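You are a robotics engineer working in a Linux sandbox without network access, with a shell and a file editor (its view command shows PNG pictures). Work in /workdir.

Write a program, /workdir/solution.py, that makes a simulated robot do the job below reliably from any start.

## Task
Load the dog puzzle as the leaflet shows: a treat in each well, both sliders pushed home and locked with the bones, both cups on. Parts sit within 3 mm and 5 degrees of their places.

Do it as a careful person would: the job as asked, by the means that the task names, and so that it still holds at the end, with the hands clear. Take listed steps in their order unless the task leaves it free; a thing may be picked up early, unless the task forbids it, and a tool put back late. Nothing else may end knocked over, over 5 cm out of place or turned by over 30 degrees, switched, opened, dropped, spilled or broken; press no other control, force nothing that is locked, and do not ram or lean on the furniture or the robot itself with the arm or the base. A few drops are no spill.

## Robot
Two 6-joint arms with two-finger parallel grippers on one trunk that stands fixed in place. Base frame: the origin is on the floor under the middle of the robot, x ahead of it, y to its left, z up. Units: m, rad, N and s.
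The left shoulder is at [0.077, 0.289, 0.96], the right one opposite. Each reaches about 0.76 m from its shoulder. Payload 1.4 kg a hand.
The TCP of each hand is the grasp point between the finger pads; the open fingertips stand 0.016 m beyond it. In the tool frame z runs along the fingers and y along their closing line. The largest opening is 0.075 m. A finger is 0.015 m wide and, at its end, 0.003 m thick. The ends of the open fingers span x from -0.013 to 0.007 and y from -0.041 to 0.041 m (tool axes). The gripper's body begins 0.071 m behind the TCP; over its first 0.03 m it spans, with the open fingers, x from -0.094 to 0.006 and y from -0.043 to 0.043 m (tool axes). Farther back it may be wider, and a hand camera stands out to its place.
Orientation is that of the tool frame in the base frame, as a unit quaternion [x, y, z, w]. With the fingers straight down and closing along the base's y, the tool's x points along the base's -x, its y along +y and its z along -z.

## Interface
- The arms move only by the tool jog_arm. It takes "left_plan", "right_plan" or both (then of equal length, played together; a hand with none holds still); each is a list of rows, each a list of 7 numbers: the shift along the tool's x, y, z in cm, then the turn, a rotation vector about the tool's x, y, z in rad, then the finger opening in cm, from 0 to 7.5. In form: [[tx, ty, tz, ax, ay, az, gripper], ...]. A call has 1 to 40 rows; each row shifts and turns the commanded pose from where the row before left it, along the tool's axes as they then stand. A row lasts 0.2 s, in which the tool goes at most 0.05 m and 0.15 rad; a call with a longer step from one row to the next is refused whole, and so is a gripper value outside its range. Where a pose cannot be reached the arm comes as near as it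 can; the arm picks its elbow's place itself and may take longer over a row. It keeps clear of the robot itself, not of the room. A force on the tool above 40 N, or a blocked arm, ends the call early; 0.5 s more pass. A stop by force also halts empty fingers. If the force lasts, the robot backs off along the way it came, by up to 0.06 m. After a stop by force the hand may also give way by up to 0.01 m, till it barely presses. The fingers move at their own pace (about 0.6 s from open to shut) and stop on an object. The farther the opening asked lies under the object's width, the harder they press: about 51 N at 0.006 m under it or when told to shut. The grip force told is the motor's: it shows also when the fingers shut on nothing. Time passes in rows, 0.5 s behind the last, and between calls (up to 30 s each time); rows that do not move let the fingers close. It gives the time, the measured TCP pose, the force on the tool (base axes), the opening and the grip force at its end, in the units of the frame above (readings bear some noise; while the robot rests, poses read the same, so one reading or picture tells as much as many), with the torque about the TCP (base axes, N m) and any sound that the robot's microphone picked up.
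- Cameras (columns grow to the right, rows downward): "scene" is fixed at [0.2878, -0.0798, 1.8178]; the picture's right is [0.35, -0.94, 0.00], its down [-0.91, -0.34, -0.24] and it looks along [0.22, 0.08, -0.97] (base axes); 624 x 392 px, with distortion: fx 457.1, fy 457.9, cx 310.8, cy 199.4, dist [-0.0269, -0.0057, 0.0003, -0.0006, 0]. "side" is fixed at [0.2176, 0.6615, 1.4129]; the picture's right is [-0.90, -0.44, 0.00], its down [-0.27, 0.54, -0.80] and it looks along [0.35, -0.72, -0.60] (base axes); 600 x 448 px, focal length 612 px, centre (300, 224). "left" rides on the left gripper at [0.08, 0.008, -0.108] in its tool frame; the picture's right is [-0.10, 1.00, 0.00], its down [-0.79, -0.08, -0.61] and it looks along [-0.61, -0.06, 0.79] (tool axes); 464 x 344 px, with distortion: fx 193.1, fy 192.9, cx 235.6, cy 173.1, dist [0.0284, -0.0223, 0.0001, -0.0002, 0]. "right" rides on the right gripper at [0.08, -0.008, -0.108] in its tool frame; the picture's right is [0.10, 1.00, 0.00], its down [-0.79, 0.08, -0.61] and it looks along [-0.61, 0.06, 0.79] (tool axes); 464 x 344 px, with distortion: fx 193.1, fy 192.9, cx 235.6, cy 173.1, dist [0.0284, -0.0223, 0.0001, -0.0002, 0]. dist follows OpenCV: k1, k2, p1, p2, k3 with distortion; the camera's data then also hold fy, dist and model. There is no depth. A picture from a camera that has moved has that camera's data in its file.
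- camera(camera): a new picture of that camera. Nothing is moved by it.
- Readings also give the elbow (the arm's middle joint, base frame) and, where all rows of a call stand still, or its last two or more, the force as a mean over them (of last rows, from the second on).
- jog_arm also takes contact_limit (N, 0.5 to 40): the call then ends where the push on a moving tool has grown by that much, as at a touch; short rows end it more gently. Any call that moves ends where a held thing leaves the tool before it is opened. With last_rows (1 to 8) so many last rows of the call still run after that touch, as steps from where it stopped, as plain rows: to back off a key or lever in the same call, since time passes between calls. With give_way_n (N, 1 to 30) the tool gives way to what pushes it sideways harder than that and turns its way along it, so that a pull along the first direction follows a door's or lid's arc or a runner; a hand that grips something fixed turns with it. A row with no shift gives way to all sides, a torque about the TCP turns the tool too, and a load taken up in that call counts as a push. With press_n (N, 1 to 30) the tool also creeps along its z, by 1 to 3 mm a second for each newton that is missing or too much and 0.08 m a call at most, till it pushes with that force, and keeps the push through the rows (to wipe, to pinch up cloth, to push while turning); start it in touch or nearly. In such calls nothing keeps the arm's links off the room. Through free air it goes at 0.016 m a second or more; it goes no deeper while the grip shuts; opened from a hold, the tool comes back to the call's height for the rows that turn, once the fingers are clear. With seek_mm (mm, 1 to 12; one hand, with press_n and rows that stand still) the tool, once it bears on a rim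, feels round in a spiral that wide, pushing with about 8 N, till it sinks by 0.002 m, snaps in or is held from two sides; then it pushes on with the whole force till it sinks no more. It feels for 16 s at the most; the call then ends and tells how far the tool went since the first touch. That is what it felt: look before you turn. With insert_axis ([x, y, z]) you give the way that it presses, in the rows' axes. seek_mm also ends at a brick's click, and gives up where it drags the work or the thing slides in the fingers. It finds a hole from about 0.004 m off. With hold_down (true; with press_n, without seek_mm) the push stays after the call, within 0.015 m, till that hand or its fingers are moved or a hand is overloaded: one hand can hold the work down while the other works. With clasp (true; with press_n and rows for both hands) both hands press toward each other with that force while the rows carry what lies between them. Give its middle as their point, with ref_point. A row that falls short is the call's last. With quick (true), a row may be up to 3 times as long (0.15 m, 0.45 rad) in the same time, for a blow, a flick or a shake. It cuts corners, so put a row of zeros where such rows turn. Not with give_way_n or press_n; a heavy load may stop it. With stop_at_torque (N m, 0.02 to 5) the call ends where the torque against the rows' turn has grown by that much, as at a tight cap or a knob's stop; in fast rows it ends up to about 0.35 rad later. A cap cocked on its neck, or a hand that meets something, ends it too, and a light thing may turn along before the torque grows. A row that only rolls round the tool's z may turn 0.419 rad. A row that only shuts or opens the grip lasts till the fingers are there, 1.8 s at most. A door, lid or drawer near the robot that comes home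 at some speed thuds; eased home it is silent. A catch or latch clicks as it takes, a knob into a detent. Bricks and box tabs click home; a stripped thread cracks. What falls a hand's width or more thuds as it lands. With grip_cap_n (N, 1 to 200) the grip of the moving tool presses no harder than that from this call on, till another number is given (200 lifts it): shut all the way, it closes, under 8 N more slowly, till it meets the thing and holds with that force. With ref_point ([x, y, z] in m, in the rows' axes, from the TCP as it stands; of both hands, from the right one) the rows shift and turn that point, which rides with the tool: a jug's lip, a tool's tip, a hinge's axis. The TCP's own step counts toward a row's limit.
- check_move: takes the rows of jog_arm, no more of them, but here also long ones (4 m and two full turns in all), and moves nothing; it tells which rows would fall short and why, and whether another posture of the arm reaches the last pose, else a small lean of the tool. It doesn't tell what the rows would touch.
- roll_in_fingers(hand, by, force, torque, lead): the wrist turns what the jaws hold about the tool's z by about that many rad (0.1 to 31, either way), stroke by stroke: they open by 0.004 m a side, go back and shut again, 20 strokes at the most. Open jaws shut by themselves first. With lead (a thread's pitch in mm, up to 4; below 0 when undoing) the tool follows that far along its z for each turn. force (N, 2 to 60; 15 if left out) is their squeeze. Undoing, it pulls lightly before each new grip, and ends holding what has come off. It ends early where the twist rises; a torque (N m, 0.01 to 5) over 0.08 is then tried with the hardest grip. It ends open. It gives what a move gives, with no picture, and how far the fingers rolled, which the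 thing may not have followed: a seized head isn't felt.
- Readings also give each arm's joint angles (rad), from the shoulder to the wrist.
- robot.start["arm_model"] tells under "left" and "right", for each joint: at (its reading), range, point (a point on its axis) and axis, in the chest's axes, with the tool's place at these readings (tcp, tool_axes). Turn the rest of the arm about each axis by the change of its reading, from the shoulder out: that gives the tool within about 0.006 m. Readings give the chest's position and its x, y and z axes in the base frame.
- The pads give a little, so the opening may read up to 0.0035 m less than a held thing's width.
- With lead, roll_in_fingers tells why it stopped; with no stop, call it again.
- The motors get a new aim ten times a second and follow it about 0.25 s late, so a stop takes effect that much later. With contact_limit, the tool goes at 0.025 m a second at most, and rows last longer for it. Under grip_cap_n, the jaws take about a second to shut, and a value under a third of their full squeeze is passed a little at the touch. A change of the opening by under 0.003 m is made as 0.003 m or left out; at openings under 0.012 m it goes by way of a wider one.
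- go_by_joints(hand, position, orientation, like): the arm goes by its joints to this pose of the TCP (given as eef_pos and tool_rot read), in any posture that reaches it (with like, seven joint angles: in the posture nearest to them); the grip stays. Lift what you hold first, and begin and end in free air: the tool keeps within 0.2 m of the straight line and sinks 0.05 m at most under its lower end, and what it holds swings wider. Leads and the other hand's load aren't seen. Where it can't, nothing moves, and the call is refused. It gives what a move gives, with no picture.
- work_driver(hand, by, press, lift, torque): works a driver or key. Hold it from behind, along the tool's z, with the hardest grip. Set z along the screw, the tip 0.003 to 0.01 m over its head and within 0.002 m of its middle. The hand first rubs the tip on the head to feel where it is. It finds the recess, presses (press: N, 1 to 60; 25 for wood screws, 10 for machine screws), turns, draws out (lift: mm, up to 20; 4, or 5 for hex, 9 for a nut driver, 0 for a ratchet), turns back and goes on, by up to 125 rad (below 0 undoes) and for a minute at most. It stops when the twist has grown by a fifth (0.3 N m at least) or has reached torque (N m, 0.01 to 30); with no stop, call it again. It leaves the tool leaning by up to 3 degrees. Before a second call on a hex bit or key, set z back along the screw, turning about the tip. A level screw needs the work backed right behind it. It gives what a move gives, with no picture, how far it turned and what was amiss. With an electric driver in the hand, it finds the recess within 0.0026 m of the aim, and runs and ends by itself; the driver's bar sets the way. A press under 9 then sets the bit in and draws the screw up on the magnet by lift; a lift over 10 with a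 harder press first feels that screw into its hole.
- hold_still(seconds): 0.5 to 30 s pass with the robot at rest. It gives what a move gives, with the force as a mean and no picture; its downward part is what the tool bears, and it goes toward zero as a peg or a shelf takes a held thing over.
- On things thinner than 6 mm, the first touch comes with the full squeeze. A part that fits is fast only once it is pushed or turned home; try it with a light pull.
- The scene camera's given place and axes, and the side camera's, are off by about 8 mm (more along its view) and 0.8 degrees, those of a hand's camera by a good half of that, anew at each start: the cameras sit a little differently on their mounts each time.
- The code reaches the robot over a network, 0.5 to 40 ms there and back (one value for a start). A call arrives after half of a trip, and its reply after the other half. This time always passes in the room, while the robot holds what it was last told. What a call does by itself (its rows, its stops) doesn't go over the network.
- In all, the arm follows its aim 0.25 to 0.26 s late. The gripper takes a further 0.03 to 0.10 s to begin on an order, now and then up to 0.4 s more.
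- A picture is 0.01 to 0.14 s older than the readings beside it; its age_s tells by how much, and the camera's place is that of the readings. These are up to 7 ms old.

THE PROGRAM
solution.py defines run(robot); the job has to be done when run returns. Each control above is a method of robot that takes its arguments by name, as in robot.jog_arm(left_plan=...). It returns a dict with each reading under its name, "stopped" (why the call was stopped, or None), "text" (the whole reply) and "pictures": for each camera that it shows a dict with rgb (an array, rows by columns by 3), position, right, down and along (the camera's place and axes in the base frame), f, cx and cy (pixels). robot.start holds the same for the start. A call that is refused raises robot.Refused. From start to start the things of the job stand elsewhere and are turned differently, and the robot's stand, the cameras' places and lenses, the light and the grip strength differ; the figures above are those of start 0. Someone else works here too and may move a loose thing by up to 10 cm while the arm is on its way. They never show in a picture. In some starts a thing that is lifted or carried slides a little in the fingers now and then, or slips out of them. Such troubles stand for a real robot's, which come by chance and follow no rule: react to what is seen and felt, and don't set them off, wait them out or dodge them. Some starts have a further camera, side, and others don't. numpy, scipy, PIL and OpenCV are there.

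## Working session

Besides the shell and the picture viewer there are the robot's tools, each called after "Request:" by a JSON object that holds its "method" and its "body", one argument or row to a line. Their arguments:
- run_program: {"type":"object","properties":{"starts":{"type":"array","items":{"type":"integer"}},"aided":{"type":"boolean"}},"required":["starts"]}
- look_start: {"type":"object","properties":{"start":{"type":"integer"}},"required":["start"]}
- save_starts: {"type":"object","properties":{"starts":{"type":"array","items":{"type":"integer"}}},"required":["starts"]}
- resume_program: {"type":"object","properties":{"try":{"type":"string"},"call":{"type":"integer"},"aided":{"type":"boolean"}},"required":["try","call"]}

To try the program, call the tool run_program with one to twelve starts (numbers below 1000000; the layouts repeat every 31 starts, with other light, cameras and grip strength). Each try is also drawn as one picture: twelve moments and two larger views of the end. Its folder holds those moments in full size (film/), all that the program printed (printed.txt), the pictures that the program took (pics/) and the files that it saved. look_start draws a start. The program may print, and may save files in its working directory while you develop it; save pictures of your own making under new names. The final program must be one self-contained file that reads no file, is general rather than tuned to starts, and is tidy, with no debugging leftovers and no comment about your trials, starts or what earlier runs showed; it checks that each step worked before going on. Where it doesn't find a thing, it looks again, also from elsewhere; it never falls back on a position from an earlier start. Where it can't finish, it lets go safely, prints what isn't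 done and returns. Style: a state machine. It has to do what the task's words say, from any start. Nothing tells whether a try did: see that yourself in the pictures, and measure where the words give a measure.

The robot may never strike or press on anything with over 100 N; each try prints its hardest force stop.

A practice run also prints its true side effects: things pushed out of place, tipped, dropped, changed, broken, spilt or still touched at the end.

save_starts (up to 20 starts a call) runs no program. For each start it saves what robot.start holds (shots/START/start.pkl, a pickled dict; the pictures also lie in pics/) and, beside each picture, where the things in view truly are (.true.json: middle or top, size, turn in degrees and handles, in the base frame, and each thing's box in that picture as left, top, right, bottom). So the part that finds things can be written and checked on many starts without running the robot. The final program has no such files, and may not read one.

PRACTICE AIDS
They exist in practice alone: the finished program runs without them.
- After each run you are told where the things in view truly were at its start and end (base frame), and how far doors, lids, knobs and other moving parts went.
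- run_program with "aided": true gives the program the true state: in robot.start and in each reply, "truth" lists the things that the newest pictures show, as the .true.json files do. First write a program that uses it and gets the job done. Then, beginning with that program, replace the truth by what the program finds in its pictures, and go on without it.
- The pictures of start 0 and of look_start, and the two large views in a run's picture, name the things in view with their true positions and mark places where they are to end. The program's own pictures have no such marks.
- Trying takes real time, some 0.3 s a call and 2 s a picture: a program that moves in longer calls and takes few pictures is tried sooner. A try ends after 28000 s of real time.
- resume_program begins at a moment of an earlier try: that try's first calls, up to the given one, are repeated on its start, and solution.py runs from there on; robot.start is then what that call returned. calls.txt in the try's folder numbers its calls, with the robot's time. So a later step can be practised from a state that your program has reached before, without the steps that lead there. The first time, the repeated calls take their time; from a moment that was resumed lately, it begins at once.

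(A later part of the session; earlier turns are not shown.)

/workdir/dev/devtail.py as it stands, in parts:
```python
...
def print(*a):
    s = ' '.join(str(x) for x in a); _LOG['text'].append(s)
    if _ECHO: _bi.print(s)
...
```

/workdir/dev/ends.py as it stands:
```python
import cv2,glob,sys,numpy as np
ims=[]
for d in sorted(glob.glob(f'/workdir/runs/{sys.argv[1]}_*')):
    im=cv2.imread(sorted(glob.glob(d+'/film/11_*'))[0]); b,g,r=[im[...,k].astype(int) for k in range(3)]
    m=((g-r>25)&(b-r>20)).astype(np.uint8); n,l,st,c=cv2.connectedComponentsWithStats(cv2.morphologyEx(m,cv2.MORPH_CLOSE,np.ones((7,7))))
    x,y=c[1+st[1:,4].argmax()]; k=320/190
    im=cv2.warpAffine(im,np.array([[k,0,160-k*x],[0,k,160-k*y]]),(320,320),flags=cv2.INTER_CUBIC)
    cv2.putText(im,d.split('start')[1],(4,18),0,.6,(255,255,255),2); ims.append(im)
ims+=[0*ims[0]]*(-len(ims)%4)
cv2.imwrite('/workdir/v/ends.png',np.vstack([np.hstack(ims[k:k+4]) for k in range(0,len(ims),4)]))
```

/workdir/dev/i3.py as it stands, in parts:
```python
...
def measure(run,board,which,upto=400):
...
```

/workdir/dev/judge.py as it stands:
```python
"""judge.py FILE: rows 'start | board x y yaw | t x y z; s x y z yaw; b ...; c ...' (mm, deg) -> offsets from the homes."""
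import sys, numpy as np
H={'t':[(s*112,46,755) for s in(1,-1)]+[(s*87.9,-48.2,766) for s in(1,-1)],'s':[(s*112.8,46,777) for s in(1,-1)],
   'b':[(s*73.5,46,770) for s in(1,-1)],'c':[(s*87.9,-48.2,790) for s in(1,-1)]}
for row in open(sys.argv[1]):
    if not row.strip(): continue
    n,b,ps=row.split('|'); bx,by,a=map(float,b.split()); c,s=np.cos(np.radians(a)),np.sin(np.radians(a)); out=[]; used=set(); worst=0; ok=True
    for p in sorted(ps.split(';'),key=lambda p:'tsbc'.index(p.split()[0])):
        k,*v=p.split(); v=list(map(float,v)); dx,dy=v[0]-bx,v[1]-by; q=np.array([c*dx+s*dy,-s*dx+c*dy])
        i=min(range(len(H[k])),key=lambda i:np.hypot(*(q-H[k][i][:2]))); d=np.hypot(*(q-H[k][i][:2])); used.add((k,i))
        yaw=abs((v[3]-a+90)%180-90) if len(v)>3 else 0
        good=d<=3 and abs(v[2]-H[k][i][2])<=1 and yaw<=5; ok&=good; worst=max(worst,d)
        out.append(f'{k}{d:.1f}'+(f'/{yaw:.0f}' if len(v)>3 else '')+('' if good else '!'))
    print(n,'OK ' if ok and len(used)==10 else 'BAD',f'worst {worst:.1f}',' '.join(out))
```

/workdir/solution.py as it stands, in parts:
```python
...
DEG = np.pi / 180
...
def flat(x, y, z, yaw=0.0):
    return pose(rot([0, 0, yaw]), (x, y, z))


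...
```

View /workdir/v/a.png

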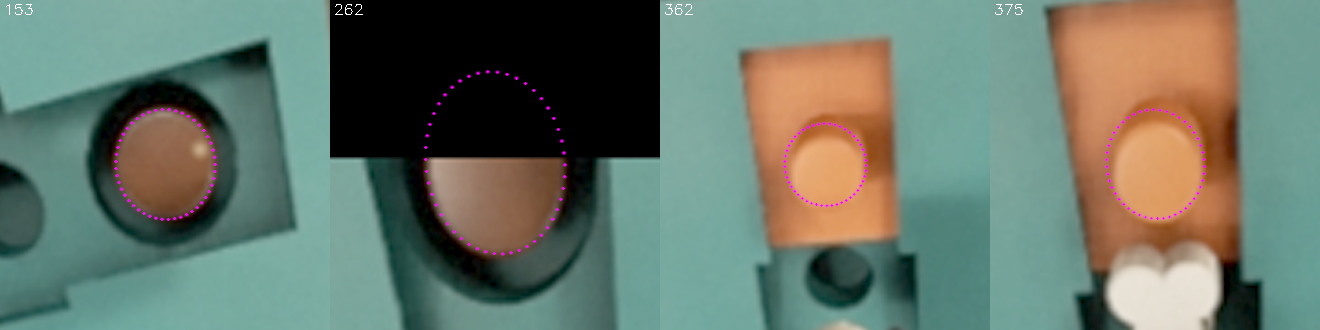

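Request:
{"method": "run_program", "body": {
  "starts": [1118,1119,1120,1121,1122,1123,1124,1125,1126,1127,1128,1129]
}}

```text
start 1118: the program ran to its end; ended at 925 s after 480 calls; force stops 0; side effects: none; picture: runs/049_start1118/film.png
truly, at the start (base frame, m): dog puzzle board middle [0.481, 0.286, 0.757], turned -90.0 degrees; liver treat middle [0.431, 0.048, 0.75], turned -90.0 degrees; liver treat middle [0.431, -0.004, 0.75], turned -90.0 degrees; liver treat middle [0.431, -0.056, 0.75], turned -90.0 degrees; liver treat middle [0.31, 0.021, 0.746], turned 49.0 degrees; puzzle slider middle [0.499, 0.038, 0.757], turned -90.0 degrees; puzzle cup middle [0.571, 0.03, 0.766], turned -90.0 degrees; locking bone middle [0.487, -0.03, 0.765], turned -90.0 degrees; puzzle slider middle [0.499, -0.098, 0.757], turned -90.0 degrees; puzzle cup middle [0.571, -0.09, 0.766], turned -90.0 degrees; locking bone middle [0.664, -0.103, 0.761], turned 126.0 degrees; puzzle parts tray middle [0.505, -0.03, 0.746], turned -90.0 degrees; dog puzzle leaflet middle [0.754, 0.157, 0.873], turned -89.0 degrees
truly, at the end (base frame, m): dog puzzle board middle [0.481, 0.286, 0.757], turned -90.0 degrees; liver treat middle [0.433, 0.198, 0.766], turned -110.0 degrees; liver treat middle [0.526, 0.398, 0.755], turned -71.0 degrees; liver treat middle [0.527, 0.174, 0.755], turned -40.0 degrees; liver treat middle [0.432, 0.374, 0.766], turned 108.0 degrees; puzzle slider middle [0.527, 0.173, 0.777], turned -90.0 degrees; puzzle cup middle [0.433, 0.376, 0.79], turned -51.0 degrees; locking bone middle [0.527, 0.36, 0.77], turned 90.0 degrees; puzzle slider middle [0.528, 0.399, 0.777], turned 90.0 degrees; puzzle cup middle [0.433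, 0.2, 0.79], turned -21.0 degrees; locking bone middle [0.527, 0.213, 0.77], turned -90.0 degrees; small yellow t-shirt middle [0.562, 0.641, 0.774], its own corners (two of the hem, then the upper outer ends) [[0.562, 0.572, 0.742], [0.562, 0.629, 0.741], [0.656, 0.67, 0.741], [0.48, 0.582, 0.745]], the middle of its top edge [0.567, 0.732, 0.741], 21% lying open
The puzzle is loaded.

start 1119: the program ran to its end; ended at 814 s after 404 calls; force stops 0; side effects: none; picture: runs/049_start1119/film.png
truly, at the start (base frame, m): dog puzzle board middle [0.464, 0.188, 0.757], turned -86.0 degrees; liver treat middle [0.406, -0.06, 0.75], turned 157.0 degrees; liver treat middle [0.431, -0.104, 0.75], turned -90.0 degrees; liver treat middle [0.431, -0.156, 0.75], turned -90.0 degrees; liver treat middle [0.449, -0.237, 0.75], turned -165.0 degrees; puzzle slider middle [0.499, -0.062, 0.757], turned -90.0 degrees; puzzle cup middle [0.571, -0.07, 0.766], turned -90.0 degrees; locking bone middle [0.493, -0.135, 0.765], turned -37.0 degrees; puzzle slider middle [0.499, -0.198, 0.757], turned -90.0 degrees; puzzle cup middle [0.667, -0.199, 0.762], turned -178.0 degrees; locking bone middle [0.58, -0.212, 0.765], turned -64.0 degrees; puzzle parts tray middle [0.505, -0.13, 0.746], turned -90.0 degrees
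truly, at the end (base frame, m): dog puzzle board middle [0.464, 0.188, 0.757], turned -86.0 degrees; liver treat middle [0.501, 0.304, 0.755], turned 161.0 degrees; liver treat middle [0.41, 0.272, 0.766], turned -45.0 degrees; liver treat middle [0.423, 0.096, 0.766], turned -65.0 degrees; liver treat middle [0.519, 0.078, 0.755], turned -180.0 degrees; puzzle slider middle [0.519, 0.078, 0.777], turned -86.0 degrees; puzzle cup middle [0.424, 0.096, 0.79], turned -65.0 degrees; locking bone middle [0.506, 0.264, 0.77], turned -86.0 degrees; puzzle slider middle [0.502, 0.303, 0.777], turned 94.0 degrees; puzzle cup middle [0.409, 0.271, 0.79], turned -93.0 degrees; locking bone middle [0.516, 0.118, 0.77], turned 95.0 degrees; small yellow t-shirt middle [0.562, 0.541, 0.774], its own corners (two of the hem, then the upper outer ends) [[0.562, 0.472, 0.742], [0.562, 0.529, 0.741], [0.656, 0.57, 0.741], [0.48, 0.482, 0.745]], the middle of its top edge [0.567, 0.632, 0.741], 21% lying open; puzzle parts tray middle [0.505, -0.13, 0.746], turned -90.0 degrees
The puzzle is loaded.

start 1120: the program ran to its end; ended at 853 s after 452 calls; force stops 0; side effects: none; picture: runs/049_start1120/film.png
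truly, at the start (base frame, m): dog puzzle board middle [0.422, 0.229, 0.757], turned 168.0 degrees; liver treat middle [0.407, 0.009, 0.75], turned 79.0 degrees; liver treat middle [0.448, -0.02, 0.75], turned 58.0 degrees; liver treat middle [0.428, -0.121, 0.75], turned -110.0 degrees; liver treat middle [0.374, -0.065, 0.746], turned 28.0 degrees; puzzle slider middle [0.499, -0.012, 0.757], turned -90.0 degrees; puzzle cup middle [0.571, -0.02, 0.766], turned -90.0 degrees; locking bone middle [0.487, -0.08, 0.765], turned -90.0 degrees; puzzle slider middle [0.499, -0.148, 0.757], turned -90.0 degrees; puzzle cup middle [0.571, -0.14, 0.766], turned -90.0 degrees; locking bone middle [0.56, -0.08, 0.765], turned -90.0 degrees; puzzle parts tray middle [0.505, -0.08, 0.746], turned -90.0 degrees
truly, at the end (base frame, m): dog puzzle board middle [0.422, 0.229, 0.757], turned 168.0 degrees; liver treat middle [0.346, 0.295, 0.766], turned 79.0 degrees; liver treat middle [0.519, 0.257, 0.766], turned 86.0 degrees; liver treat middle [0.523, 0.161, 0.755], turned -131.0 degrees; liver treat middle [0.304, 0.207, 0.755], turned -63.0 degrees; puzzle slider middle [0.302, 0.207, 0.777], turned 168.0 degrees; puzzle cup middle [0.519, 0.256, 0.79], turned -61.0 degrees; locking bone middle [0.485, 0.169, 0.77], turned -12.0 degrees; puzzle slider middle [0.524, 0.16, 0.777], turned -12.0 degrees; puzzle cup middle [0.346, 0.293, 0.79], turned -11.0 degrees; locking bone middle [0.341, 0.198, 0.77], turned -12.0 degrees; small yellow t-shirt middle [0.562, 0.591, 0.774], its own corners (two of the hem, then the upper outer ends) [[0.562, 0.522, 0.742], [0.562, 0.579, 0.741], [0.656, 0.62, 0.741], [0.48, 0.532, 0.745]], the middle of its top edge [0.567, 0.682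, 0.741], 21% lying open
The puzzle is loaded.

start 1121: the program ran to its end; ended at 972 s after 503 calls; force stops 0; side effects: none; picture: runs/049_start1121/film.png
truly, at the start (base frame, m): dog puzzle board middle [0.49, 0.235, 0.757], turned -90.0 degrees; liver treat middle [0.431, -0.002, 0.75], turned -90.0 degrees; liver treat middle [0.431, -0.054, 0.75], turned -90.0 degrees; liver treat middle [0.405, -0.094, 0.75], turned -57.0 degrees; liver treat middle [0.31, -0.204, 0.746], turned 22.0 degrees; puzzle slider middle [0.486, -0.008, 0.757], turned -87.0 degrees; puzzle cup middle [0.571, -0.02, 0.766], turned -90.0 degrees; locking bone middle [0.487, -0.08, 0.765], turned -90.0 degrees; puzzle slider middle [0.499, -0.148, 0.757], turned -90.0 degrees; puzzle cup middle [0.677, -0.149, 0.762], turned -178.0 degrees; locking bone middle [0.562, -0.148, 0.765], turned -135.0 degrees; puzzle parts tray middle [0.505, -0.08, 0.746], turned -90.0 degrees
truly, at the end (base frame, m): dog puzzle board middle [0.49, 0.235, 0.757], turned -90.0 degrees; liver treat middle [0.442, 0.323, 0.766], turned -50.0 degrees; liver treat middle [0.443, 0.147, 0.766], turned -81.0 degrees; liver treat middle [0.536, 0.123, 0.755], turned -38.0 degrees; liver treat middle [0.535, 0.347, 0.755], turned 152.0 degrees; puzzle slider middle [0.537, 0.122, 0.777], turned -90.0 degrees; puzzle cup middle [0.443, 0.147, 0.79], turned -70.0 degrees; locking bone middle [0.536, 0.309, 0.77], turned 90.0 degrees; puzzle slider middle [0.536, 0.348, 0.777], turned 90.0 degrees; puzzle cup middle [0.443, 0.323, 0.79], turned -88.0 degrees; locking bone middle [0.536, 0.162, 0.77], turned -90.0 degrees; small yellow t-shirt middle [0.562, 0.591, 0.774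], its own corners (two of the hem, then the upper outer ends) [[0.562, 0.522, 0.742], [0.562, 0.579, 0.741], [0.656, 0.62, 0.741], [0.48, 0.532, 0.745]], the middle of its top edge [0.567, 0.682, 0.741], 21% lying open
grasp ended early: the fingers did not close on the treat
The puzzle is loaded.

start 1122: the program ran to its end; ended at 862 s after 441 calls; force stops 0; side effects: none; picture: runs/049_start1122/film.png
truly, at the start (base frame, m): dog puzzle board middle [0.433, 0.183, 0.757], turned 99.0 degrees; liver treat middle [0.431, -0.052, 0.75], turned -90.0 degrees; liver treat middle [0.431, -0.104, 0.75], turned -90.0 degrees; liver treat middle [0.431, -0.156, 0.75], turned -90.0 degrees; liver treat middle [0.334, -0.07, 0.746], turned -74.0 degrees; puzzle slider middle [0.499, -0.062, 0.757], turned -90.0 degrees; puzzle cup middle [0.571, -0.07, 0.766], turned -90.0 degrees; locking bone middle [0.487, -0.13, 0.765], turned -90.0 degrees; puzzle slider middle [0.499, -0.198, 0.757], turned -90.0 degrees; puzzle cup middle [0.571, -0.19, 0.766], turned -90.0 degrees; locking bone middle [0.641, -0.098, 0.761], turned -55.0 degrees; puzzle parts tray middle [0.505, -0.13, 0.746], turned -90.0 degrees
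truly, at the end (base frame, m): dog puzzle board middle [0.433, 0.183, 0.757], turned 99.0 degrees; liver treat middle [0.369, 0.287, 0.755], turned 67.0 degrees; liver treat middle [0.495, 0.105, 0.766], turned -63.0 degrees; liver treat middle [0.407, 0.066, 0.755], turned -82.0 degrees; liver treat middle [0.466, 0.277, 0.766], turned -35.0 degrees; puzzle slider middle [0.405, 0.064, 0.777], turned -81.0 degrees; puzzle cup middle [0.494, 0.105, 0.79], turned -31.0 degrees; locking bone middle [0.4, 0.103, 0.77], turned -81.0 degrees; puzzle slider middle [0.37, 0.287, 0.777], turned -81.0 degrees; puzzle cup middle [0.467, 0.279, 0.79], turned -3.0 degrees; locking bone middle [0.375, 0.249, 0.77], turned 100.0 degrees; small yellow t-shirt middle [0.562, 0.541, 0.774], its own corners (two of the hem, then the upper outer ends) [[0.562, 0.472, 0.742], [0.562, 0.529, 0.741], [0.656, 0.57, 0.741], [0.48, 0.482, 0.745]], the middle of its top edge [0.567, 0.632, 0.741], 21% lying open; puzzle parts tray middle [0.505, -0.13, 0.746], turned -90.0 degrees
The puzzle is loaded.

start 1123: the program ran to its end; ended at 835 s after 424 calls; force stops 0; side effects: none; picture: runs/049_start1123/film.png
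truly, at the start (base frame, m): dog puzzle board middle [0.481, 0.191, 0.757], turned 0.0 degrees; liver treat middle [0.431, -0.052, 0.75], turned -90.0 degrees; liver treat middle [0.431, -0.104, 0.75], turned -90.0 degrees; liver treat middle [0.431, -0.156, 0.75], turned -90.0 degrees; liver treat middle [0.374, -0.032, 0.746], turned -49.0 degrees; puzzle slider middle [0.499, -0.062, 0.757], turned -90.0 degrees; puzzle cup middle [0.571, -0.07, 0.766], turned -90.0 degrees; locking bone middle [0.487, -0.13, 0.765], turned -90.0 degrees; puzzle slider middle [0.499, -0.198, 0.757], turned -90.0 degrees; puzzle cup middle [0.576, -0.146, 0.766], turned -2.0 degrees; locking bone middle [0.638, -0.127, 0.761], turned -65.0 degrees; puzzle parts tray middle [0.505, -0.13, 0.746], turned -90.0 degrees
truly, at the end (base frame, m): dog puzzle board middle [0.481, 0.191, 0.757], turned 0.0 degrees; liver treat middle [0.392, 0.143, 0.766], turned -71.0 degrees; liver treat middle [0.57, 0.142, 0.766], turned -61.0 degrees; liver treat middle [0.595, 0.235, 0.755], turned -101.0 degrees; liver treat middle [0.37, 0.237, 0.755], turned -120.0 degrees; puzzle slider middle [0.594, 0.235, 0.777], turned 0.0 degrees; puzzle cup middle [0.569, 0.142, 0.79], turned -30.0 degrees; locking bone middle [0.407, 0.237, 0.77], turned 0.0 degrees; puzzle slider middle [0.368, 0.238, 0.777], turned 0.0 degrees; puzzle cup middle [0.394, 0.143, 0.79], turned 46.0 degrees; locking bone middle [0.555, 0.237, 0.77], turned -1.0 degrees; small yellow t-shirt middle [0.562, 0.541, 0.774], its own corners (two of the hem, then the upper outer ends) [[0.562, 0.472, 0.742], [0.562, 0.529, 0.741], [0.656, 0.57, 0.741], [0.48, 0.482, 0.745]], the middle of its top edge [0.567, 0.632, 0.741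], 21% lying open; puzzle parts tray middle [0.505, -0.13, 0.746], turned -90.0 degrees
The puzzle is loaded.

start 1124: the program ran to its end; ended at 847 s after 422 calls; force stops 0; side effects: none; picture: runs/049_start1124/film.png
truly, at the start (base frame, m): dog puzzle board middle [0.473, 0.136, 0.757], turned -88.0 degrees; liver treat middle [0.431, -0.102, 0.75], turned -90.0 degrees; liver treat middle [0.431, -0.154, 0.75], turned -90.0 degrees; liver treat middle [0.431, -0.206, 0.75], turned -90.0 degrees; liver treat middle [0.307, -0.093, 0.746], turned -87.0 degrees; puzzle slider middle [0.499, -0.112, 0.757], turned -90.0 degrees; puzzle cup middle [0.571, -0.12, 0.766], turned -90.0 degrees; locking bone middle [0.487, -0.18, 0.765], turned -90.0 degrees; puzzle slider middle [0.499, -0.248, 0.757], turned -90.0 degrees; puzzle cup middle [0.562, -0.249, 0.766], turned 5.0 degrees; locking bone middle [0.643, -0.158, 0.761], turned 111.0 degrees; puzzle parts tray middle [0.505, -0.18, 0.746], turned -90.0 degrees
truly, at the end (base frame, m): dog puzzle board middle [0.473, 0.136, 0.757], turned -88.0 degrees; liver treat middle [0.516, 0.25, 0.755], turned -48.0 degrees; liver treat middle [0.428, 0.047, 0.766], turned -69.0 degrees; liver treat middle [0.524, 0.025, 0.755], turned -79.0 degrees; liver treat middle [0.423, 0.223, 0.766], turned -116.0 degrees; puzzle slider middle [0.524, 0.025, 0.777], turned -88.0 degrees; puzzle cup middle [0.423, 0.223, 0.79], turned -39.0 degrees; locking bone middle [0.517, 0.211, 0.77], turned -88.0 degrees; puzzle slider middle [0.516, 0.25, 0.777], turned 92.0 degrees; puzzle cup middle [0.429, 0.046, 0.79], turned 26.0 degrees; locking bone middle [0.522, 0.064, 0.77], turned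 91.0 degrees; small yellow t-shirt middle [0.562, 0.491, 0.774], its own corners (two of the hem, then the upper outer ends) [[0.562, 0.422, 0.742], [0.562, 0.479, 0.741], [0.656, 0.52, 0.741], [0.48, 0.432, 0.745]], the middle of its top edge [0.567, 0.582, 0.741], 21% lying open; puzzle parts tray middle [0.505, -0.18, 0.746], turned -90.0 degrees
The puzzle is loaded.

start 1125: the program ran to its end; ended at 835 s after 423 calls; force stops 0; side effects: none; picture: runs/049_start1125/film.png
truly, at the start (base frame, m): dog puzzle board middle [0.478, 0.088, 0.757], turned -84.0 degrees; liver treat middle [0.432, -0.164, 0.75], turned 73.0 degrees; liver treat middle [0.431, -0.204, 0.75], turned -90.0 degrees; liver treat middle [0.422, -0.265, 0.75], turned -72.0 degrees; liver treat middle [0.346, -0.23, 0.746], turned 173.0 degrees; puzzle slider middle [0.499, -0.162, 0.757], turned -90.0 degrees; puzzle cup middle [0.666, -0.305, 0.762], turned 126.0 degrees; locking bone middle [0.487, -0.23, 0.765], turned -90.0 degrees; puzzle slider middle [0.499, -0.298, 0.757], turned -90.0 degrees; puzzle cup middle [0.571, -0.29, 0.766], turned -90.0 degrees; locking bone middle [0.599, -0.206, 0.765], turned 159.0 degrees; puzzle parts tray middle [0.505, -0.23, 0.746], turned -90.0 degrees
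truly, at the end (base frame, m): dog puzzle board middle [0.478, 0.088, 0.757], turned -84.0 degrees; liver treat middle [0.441, -0.005, 0.766], turned -7.0 degrees; liver treat middle [0.536, -0.018, 0.755], turned -171.0 degrees; puzzle slider middle [0.511, 0.205, 0.777], turned -84.0 degrees; puzzle cup middle [0.421, 0.17, 0.79], turned -167.0 degrees; locking bone middle [0.531, 0.02, 0.77], turned -83.0 degrees; puzzle slider middle [0.537, -0.019, 0.777], turned -84.0 degrees; puzzle cup middle [0.44, -0.006, 0.79], turned -24.0 degrees; locking bone middle [0.515, 0.166, 0.77], turned -83.0 degrees; small yellow t-shirt middle [0.562, 0.441, 0.774], its own corners (two of the hem, then the upper outer ends) [[0.562, 0.372, 0.742], [0.562, 0.429, 0.741], [0.656, 0.47, 0.741], [0.48, 0.382, 0.745]], the middle of its top edge [0.567, 0.532, 0.741], 21% lying open; puzzle parts tray middle [0.505, -0.23, 0.746], turned -90.0 degrees
The puzzle is loaded.

start 1126: the program ran to its end; ended at 786 s after 422 calls; force stops 0; side effects: none; picture: runs/049_start1126/film.png
truly, at the start (base frame, m): dog puzzle board middle [0.49, 0.285, 0.757], turned -90.0 degrees; liver treat middle [0.444, 0.049, 0.75], turned -148.0 degrees; liver treat middle [0.431, -0.004, 0.75], turned -90.0 degrees; liver treat middle [0.431, -0.056, 0.75], turned -90.0 degrees; liver treat middle [0.322, -0.065, 0.746], turned 119.0 degrees; puzzle slider middle [0.499, 0.038, 0.757], turned -90.0 degrees; puzzle cup middle [0.587, 0.044, 0.766], turned 145.0 degrees; locking bone middle [0.487, -0.03, 0.765], turned -90.0 degrees; puzzle slider middle [0.499, -0.098, 0.757], turned -90.0 degrees; puzzle cup middle [0.571, -0.09, 0.766], turned -90.0 degrees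; locking bone middle [0.674, -0.065, 0.761], turned 108.0 degrees; puzzle parts tray middle [0.505, -0.03, 0.746], turned -90.0 degrees
truly, at the end (base frame, m): dog puzzle board middle [0.49, 0.285, 0.757], turned -90.0 degrees; liver treat middle [0.442, 0.372, 0.766], turned -89.0 degrees; liver treat middle [0.537, 0.397, 0.755], turned -60.0 degrees; liver treat middle [0.536, 0.173, 0.755], turned -50.0 degrees; liver treat middle [0.442, 0.198, 0.766], turned 89.0 degrees; puzzle slider middle [0.537, 0.172, 0.777], turned -90.0 degrees; puzzle cup middle [0.441, 0.374, 0.79], turned -175.0 degrees; locking bone middle [0.536, 0.211, 0.77], turned -90.0 degrees; puzzle slider middle [0.536, 0.398, 0.777], turned 90.0 degrees; puzzle cup middle [0.442, 0.196, 0.79], turned -30.0 degrees; locking bone middle [0.535, 0.358, 0.77], turned -89.0 degrees; small yellow t-shirt middle [0.562, 0.641, 0.774], its own corners (two of the hem, then the upper outer ends) [[0.562, 0.572, 0.742], [0.562, 0.629, 0.741], [0.656, 0.67, 0.741], [0.48, 0.582, 0.745]], the middle of its top edge [0.567, 0.732, 0.741], 21% lying open
The puzzle is loaded.

start 1127: the program ran to its end; ended at 890 s after 440 calls; force stops 0; side effects: none; picture: runs/049_start1127/film.png
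truly, at the start (base frame, m): dog puzzle board middle [0.472, 0.188, 0.757], turned -87.0 degrees; liver treat middle [0.413, -0.039, 0.75], turned 132.0 degrees; liver treat middle [0.412, -0.11, 0.75], turned 108.0 degrees; liver treat middle [0.431, -0.156, 0.75], turned -90.0 degrees; liver treat middle [0.299, -0.184, 0.746], turned -79.0 degrees; puzzle slider middle [0.499, -0.062, 0.757], turned -90.0 degrees; puzzle cup middle [0.571, -0.07, 0.766], turned -90.0 degrees; locking bone middle [0.525, -0.129, 0.765], turned -173.0 degrees; puzzle slider middle [0.499, -0.198, 0.757], turned -90.0 degrees; puzzle cup middle [0.659, -0.209, 0.762], turned -126.0 degrees; locking bone middle [0.634, -0.096, 0.761], turned -173.0 degrees; puzzle parts tray middle [0.505, -0.13, 0.746], turned -90.0 degrees
truly, at the end (base frame, m): dog puzzle board middle [0.472, 0.188, 0.757], turned -87.0 degrees; liver treat middle [0.427, 0.098, 0.766], turned 114.0 degrees; liver treat middle [0.513, 0.302, 0.755], turned -169.0 degrees; liver treat middle [0.42, 0.273, 0.766], turned -28.0 degrees; liver treat middle [0.522, 0.078, 0.755], turned -17.0 degrees; puzzle slider middle [0.524, 0.077, 0.777], turned -87.0 degrees; puzzle cup middle [0.429, 0.097, 0.79], turned -67.0 degrees; locking bone middle [0.514, 0.263, 0.77], turned -87.0 degrees; puzzle slider middle [0.513, 0.303, 0.777], turned 93.0 degrees; puzzle cup middle [0.419, 0.272, 0.79], turned -53.0 degrees; locking bone middle [0.52, 0.117, 0.77], turned -86.0 degrees; small yellow t-shirt middle [0.562, 0.541, 0.774], its own corners (two of the hem, then the upper outer ends) [[0.562, 0.472, 0.742], [0.562, 0.529, 0.741], [0.656, 0.57, 0.741], [0.48, 0.482, 0.745]], the middle of its top edge [0.567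, 0.632, 0.741], 21% lying open; puzzle parts tray middle [0.505, -0.13, 0.746], turned -90.0 degrees
The puzzle is loaded.

start 1128: the program ran to its end; ended at 916 s after 470 calls; force stops 0; side effects: none; picture: runs/049_start1128/film.png
truly, at the start (base frame, m): dog puzzle board middle [0.49, 0.185, 0.757], turned -90.0 degrees; liver treat middle [0.431, -0.052, 0.75], turned -90.0 degrees; liver treat middle [0.431, -0.104, 0.75], turned -90.0 degrees; liver treat middle [0.431, -0.156, 0.75], turned -90.0 degrees; liver treat middle [0.405, -0.224, 0.75], turned 44.0 degrees; puzzle slider middle [0.48, -0.036, 0.757], turned 95.0 degrees; puzzle cup middle [0.562, -0.067, 0.766], turned -2.0 degrees; locking bone middle [0.521, -0.131, 0.765], turned -130.0 degrees; puzzle slider middle [0.499, -0.198, 0.757], turned -90.0 degrees; puzzle cup middle [0.647, -0.153, 0.762], turned -37.0 degrees; locking bone middle [0.583, -0.195, 0.765], turned 96.0 degrees; puzzle parts tray middle [0.505, -0.13, 0.746], turned -90.0 degrees
truly, at the end (base frame, m): dog puzzle board middle [0.49, 0.185, 0.757], turned -90.0 degrees; liver treat middle [0.442, 0.273, 0.766], turned -60.0 degrees; liver treat middle [0.443, 0.097, 0.766], turned -71.0 degrees; liver treat middle [0.536, 0.297, 0.755], turned 29.0 degrees; liver treat middle [0.536, 0.073, 0.755], turned 114.0 degrees; puzzle slider middle [0.537, 0.072, 0.777], turned 90.0 degrees; puzzle cup middle [0.443, 0.098, 0.79], turned 28.0 degrees; locking bone middle [0.536, 0.259, 0.77], turned 91.0 degrees; puzzle slider middle [0.536, 0.298, 0.777], turned 90.0 degrees; puzzle cup middle [0.442, 0.272, 0.79], turned 52.0 degrees; locking bone middle [0.536, 0.111, 0.77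], turned -90.0 degrees; small yellow t-shirt middle [0.562, 0.541, 0.774], its own corners (two of the hem, then the upper outer ends) [[0.562, 0.472, 0.742], [0.562, 0.529, 0.741], [0.656, 0.57, 0.741], [0.48, 0.482, 0.745]], the middle of its top edge [0.567, 0.632, 0.741], 21% lying open; puzzle parts tray middle [0.505, -0.13, 0.746], turned -90.0 degrees
The puzzle is loaded.

start 1129: the program ran to its end; ended at 851 s after 426 calls; force stops 0; side effects: none; picture: runs/049_start1129/film.png
truly, at the start (base frame, m): dog puzzle board middle [0.48, 0.185, 0.757], turned -82.0 degrees; liver treat middle [0.413, -0.047, 0.75], turned 179.0 degrees; liver treat middle [0.431, -0.104, 0.75], turned -90.0 degrees; liver treat middle [0.431, -0.156, 0.75], turned -90.0 degrees; liver treat middle [0.416, -0.21, 0.75], turned -62.0 degrees; puzzle slider middle [0.499, -0.062, 0.757], turned -90.0 degrees; puzzle cup middle [0.571, -0.07, 0.766], turned -90.0 degrees; locking bone middle [0.487, -0.13, 0.765], turned -90.0 degrees; puzzle slider middle [0.499, -0.198, 0.757], turned -90.0 degrees; puzzle cup middle [0.571, -0.19, 0.766], turned -90.0 degrees; locking bone middle [0.671, -0.185, 0.761], turned 23.0 degrees; puzzle parts tray middle [0.505, -0.13, 0.746], turned -90.0 degrees
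truly, at the end (base frame, m): dog puzzle board middle [0.48, 0.185, 0.757], turned -82.0 degrees; liver treat middle [0.508, 0.303, 0.755], turned -173.0 degrees; liver treat middle [0.446, 0.091, 0.766], turned -71.0 degrees; liver treat middle [0.542, 0.081, 0.755], turned -52.0 degrees; puzzle slider middle [0.542, 0.08, 0.777], turned -82.0 degrees; puzzle cup middle [0.421, 0.266, 0.79], turned -38.0 degrees; locking bone middle [0.515, 0.264, 0.77], turned 98.0 degrees; puzzle slider middle [0.51, 0.304, 0.777], turned 98.0 degrees; puzzle cup middle [0.446, 0.092, 0.79], turned -52.0 degrees; locking bone middle [0.537, 0.12, 0.77], turned 98.0 degrees; small yellow t-shirt middle [0.562, 0.541, 0.774], its own corners (two of the hem, then the upper outer ends) [[0.562, 0.472, 0.742], [0.562, 0.529, 0.741], [0.656, 0.57, 0.741], [0.48, 0.482, 0.745]], the middle of its top edge [0.567, 0.632, 0.741], 21% lying open; puzzle parts tray middle [0.505, -0.13, 0.746], turned -90.0 degrees
The puzzle is loaded.
```

```bash
cd /workdir && cmp solution.py bak/solution_048.py && cat > dev/end049.txt <<'EOF'
1118|481 286 -90|t 433 198 766;t 526 398 755;t 527 174 755;t 432 374 766;s 527 173 777 -90;c 433 376 790;b 527 360 770 90;s 528 399 777 90;c 433 200 790;b 527 213 770 -90
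1119|464 188 -86|t 501 304 755;t 410 272 766;t 423 96 766;t 519 78 755;s 519 78 777 -86;c 424 96 790;b 506 264 770 -86;s 502 303 777 94;c 409 271 790;b 516 118 770 95
1120|422 229 168|t 346 295 766;t 519 257 766;t 523 161 755;t 304 207 755;s 302 207 777 168;c 519 256 790;b 485 169 770 -12;s 524 160 777 -12;c 346 293 790;b 341 198 770 -12
1121|490 235 -90|t 442 323 766;t 443 147 766;t 536 123 755;t 535 347 755;s 537 122 777 -90;c 443 147 790;b 536 309 770 90;s 536 348 777 90;c 443 323 790;b 536 162 770 -90
1122|433 183 99|t 369 287 755;t 495 105 766;t 407 66 755;t 466 277 766;s 405 64 777 -81;c 494 105 790;b 400 103 770 -81;s 370 287 777 -81;c 467 279 790;b 375 249 770 100
1123|481 191 0|t 392 143 766;t 570 142 766;t 595 235 755;t 370 237 755;s 594 235 777 0;c 569 142 790;b 407 237 770 0;s 368 238 777 0;c 394 143 790;b 555 237 770 -1
1124|473 136 -88|t 516 250 755;t 428 47 766;t 524 25 755;t 423 223 766;s 524 25 777 -88;c 423 223 790;b 517 211 770 -88;s 516 250 777 92;c 429 46 790;b 522 64 770 91
1125|478 88 -84|t 441 -5 766;t 536 -18 755;s 511 205 777 -84;c 421 170 790;b 531 20 770 -83;s 537 -19 777 -84;c 440 -6 790;b 515 166 770 -83
1126|490 285 -90|t 442 372 766;t 537 397 755;t 536 173 755;t 442 198 766;s 537 172 777 -90;c 441 374 790;b 536 211 770 -90;s 536 398 777 90;c 442 196 790;b 535 358 770 -89
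1127|472 188 -87|t 427 98 766;t 513 302 755;t 420 273 766;t 522 78 755;s 524 77 777 -87;c 429 97 790;b 514 263 770 -87;s 513 303 777 93;c 419 272 790;b 520 117 770 -86
1128|490 185 -90|t 442 273 766;t 443 97 766;t 536 297 755;t 536 73 755;s 537 72 777 90;c 443 98 790;b 536 259 770 91;s 536 298 777 90;c 442 272 790;b 536 111 770 -90
1129|480 185 -82|t 508 303 755;t 446 91 766;t 542 81 755;s 542 80 777 -82;c 421 266 790;b 515 264 770 98;s 510 304 777 98;c 446 92 790;b 537 120 770 98
EOF
python3 dev/judge.py dev/end049.txt; python3 dev/ends.py 049; cd dev; python3 - <<'EOF'
from i3 import *
import io,contextlib
for run,B,k in (('049_start1125',flat(.478,.088,.774,-84*DEG),0),('049_start1125',flat(.478,.088,.774,-84*DEG),2),('049_start1129',flat(.48,.185,.774,-82*DEG),2)):
    print(run,k); measure(run,B,k,600)
EOF
```

```text
1118 OK  worst 2.1 t0.2 t1.0 t0.0 t0.8 s0.2/0 s1.0/0 b0.5/0 b0.5/0 c2.1 c1.9
1119 OK  worst 2.2 t1.5 t0.4 t1.3 t2.0 s1.4/0 s0.7/0 b1.3/0 b1.0/1 c2.2 c1.5
1120 OK  worst 2.1 t0.6 t1.3 t1.0 t1.2 s0.5/0 s1.3/0 b0.7/0 b1.4/0 c2.1 c1.4
1121 OK  worst 1.2 t0.2 t1.2 t0.0 t1.0 s1.0/0 s0.2/0 b0.5/0 b0.5/0 c1.2 c1.2
1122 OK  worst 2.1 t1.2 t1.4 t2.1 t0.9 s0.4/0 s0.2/0 b1.0/0 b1.2/1 c1.3 c1.6
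1123 OK  worst 2.8 t1.1 t1.4 t2.8 t1.0 s2.0/0 s1.0/0 b0.5/0 b0.5/1 c0.8 c0.9
1124 OK  worst 1.5 t1.0 t0.5 t1.3 t1.5 s1.1/0 s1.0/0 b0.6/0 b0.5/1 c1.5 c1.2
1125 BAD worst 1.8 t1.8 t0.8 s1.0/0 s1.5/0 b0.5/1 b1.1/1 c0.4 c1.7
1126 OK  worst 1.4 t0.9 t1.0 t0.0 t0.9 s1.0/0 s0.2/0 b0.5/0 b1.1/1 c1.4 c1.1
1127 OK  worst 1.9 t1.5 t1.0 t0.8 t1.9 s0.8/0 s1.0/0 b0.8/0 b1.8/1 c0.9 c1.3
1128 OK  worst 1.5 t0.2 t1.2 t0.0 t0.0 s1.0/0 s0.2/0 b0.5/1 b0.5/0 c1.5 c0.9
1129 BAD worst 2.1 t2.1 t1.5 t1.0 s0.8/0 s0.9/0 b0.4/0 b1.8/0 c1.2 c1.7
049_start1125 0
224 board 225 m0.79 off [-0.34  1.04] = 1.1 eye [ 15.5  -17.36 192.19]
239 board 462 m0.82 off [-0.22  0.86] = 0.9 eye [ 218.1  -113.81  139.6 ]
250 board 413 m0.48 off [0.14 0.68] = 0.7 eye [ 215.69 -111.98  100.23]
254 board 457 m0.81 off [-0.09  0.91] = 0.9 eye [ 228.62 -122.36  155.89]
257 board 355 m0.73 off [-0.3   0.67] = 0.7 eye [ 149.88 -128.36  115.61]
267 board 309 m0.67 off [-0.41  0.65] = 0.8 eye [ 239.2  -113.02  166.48]
301 board 448 m0.84 off [-0.27  0.82] = 0.9 eye [ 11.23 -88.34 183.69]
303 board 383 m0.85 off [-0.27  0.7 ] = 0.7 eye [ 15.26 -98.45 153.39]
308 board 371 m0.74 off [-0.37  0.63] = 0.7 eye [ 13.   -89.87 142.79]
312 board 415 m0.78 off [-0.26  0.85] = 0.9 eye [  15.77 -100.91  189.03]
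314 board 368 m0.82 off [-0.27  0.71] = 0.8 eye [  68.79 -109.22  159.91]
338 board 263 m0.30 off [ 1.64 -4.22] = 4.5 eye [ 190.74 -123.34  158.78]
340 board 272 m0.29 off [0.05 3.51] = 3.5 eye [ 193.17 -122.61  125.06]
343 board 273 m0.39 off [-0.01  1.59] = 1.6 eye [ 189.96 -123.02  125.87]
346 board 274 m0.28 off [-0.35  1.57] = 1.6 eye [ 191.61 -121.91  124.48]
351 board 248 m0.45 off [-3.29  2.44] = 4.1 eye [ 192.   -123.57  106.13]
368 board 360 m0.35 off [-4.06  3.43] = 5.3 eye [ 304.3  -222.33  160.44]
448 board 153 m0.26 off [0.54 2.28] = 2.3 eye [ 143.96 -147.05  121.23]
471 board 289 m0.45 off [ 4.74 -4.7 ] = 6.7 eye [ 142.49 -186.95  204.97]
049_start1125 2
176 board 433 m0.57 off [1.64 4.57] = 4.9 eye [-38.89 -78.16 135.12]
179 board 428 m0.52 off [3.55 5.39] = 6.5 eye [-38.33 -77.33 135.12]
184 board 549 m0.79 off [0.9  0.02] = 0.9 eye [-21.94 -37.25 187.79]
217 board 495 m0.80 off [ 0.19 -0.26] = 0.3 eye [-51.64  -1.43 160.63]
220 board 390 m0.63 off [-0.06 -0.06] = 0.1 eye [-52.14  -0.51 122.71]
224 board 225 m0.51 off [1.29 0.02] = 1.3 eye [ -8.6   76.84 181.19]
239 board 462 m0.71 off [ 1.67 -0.8 ] = 1.9 eye [194.   -19.61 128.6 ]
254 board 457 m0.78 off [ 1.87 -0.25] = 1.9 eye [204.52 -28.16 144.89]
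301 board 448 m0.93 off [ 0.11 -0.32] = 0.3 eye [-12.87   5.86 172.69]
303 board 383 m0.89 off [ 0.21 -0.36] = 0.4 eye [ -8.84  -4.25 142.39]
308 board 371 m0.90 off [ 0.07 -0.28] = 0.3 eye [-11.1    4.33 131.79]
368 board 360 m0.58 off [ 1.37 -0.71] = 1.5 eye [ 280.2  -128.13  149.44]
390 board 371 m0.94 off [ 0.44 -0.52] = 0.7 eye [  2.18  -6.85 191.16]
392 board 295 m0.93 off [ 0.1  -0.45] = 0.5 eye [  2.64  -4.68 153.16]
398 board 283 m0.92 off [ 0.2  -0.38] = 0.4 eye [  2.93  -4.02 139.32]
416 board 357 m0.80 off [ 1.63 -0.43] = 1.7 eye [235.2  -87.33 175.55]
418 board 316 m0.81 off [ 1.69 -0.57] = 1.8 eye [243.38 -81.68 151.63]
423 board 328 m0.74 off [ 1.65 -0.34] = 1.7 eye [235.63 -86.4  138.06]
427 board 356 m0.83 off [ 1.47 -0.14] = 1.5 eye [238.63 -81.48 190.41]
442 board 190 m0.53 off [0.75 0.02] = 0.8 eye [116.34 -61.29 156.71]
049_start1129 2
153 board 460 m0.47 off [0.64 5.21] = 5.2 eye [-24.22 -79.27 131.4 ]
159 board 452 m0.50 off [0.94 3.81] = 3.9 eye [-23.87 -79.19 130.48]
162 board 476 m0.46 off [1.91 7.43] = 7.7 eye [-24.08 -77.67 132.8 ]
167 board 592 m0.79 off [-0.73  1.21] = 1.4 eye [-11.26 -14.74 189.2 ]
229 board 401 m0.79 off [-0.63  1.46] = 1.6 eye [ 51.84  16.46 178.96]
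231 board 360 m0.76 off [-0.59  1.56] = 1.7 eye [ 54.98   4.91 149.42]
236 board 317 m0.67 off [-0.57  1.6 ] = 1.7 eye [ 52.16  16.4  140.45]
240 board 329 m0.74 off [-0.66  1.28] = 1.4 eye [ 55.53  14.53 187.88]
323 board 310 m0.91 off [-1.07  1.45] = 1.8 eye [  4.11  -0.08 153.61]
328 board 294 m0.90 off [-0.99  1.47] = 1.8 eye [  4.99   0.43 137.34]
399 board 382 m0.67 off [1.11 1.06] = 1.5 eye [264.21 -89.83 170.27]
401 board 348 m0.60 off [1.04 1.02] = 1.5 eye [255.72 -97.59 144.44]
404 board 341 m0.60 off [1.17 1.14] = 1.6 eye [255.59 -98.84 144.84]
409 board 331 m0.55 off [1.14 1.28] = 1.7 eye [262.85 -92.17 131.35]
414 board 374 m0.67 off [1.16 0.84] = 1.4 eye [269.28 -91.01 185.86]
417 board 334 m0.50 off [-2.4   1.48] = 2.8 eye [446.1    4.95 154.28]
430 board 364 m0.32 off [-0.79  2.1 ] = 2.2 eye [451.79   5.55 178.82]
452 board 343 m0.25 off [-0.77  1.28] = 1.5 eye [-22.71 -78.12 221.8 ]
```

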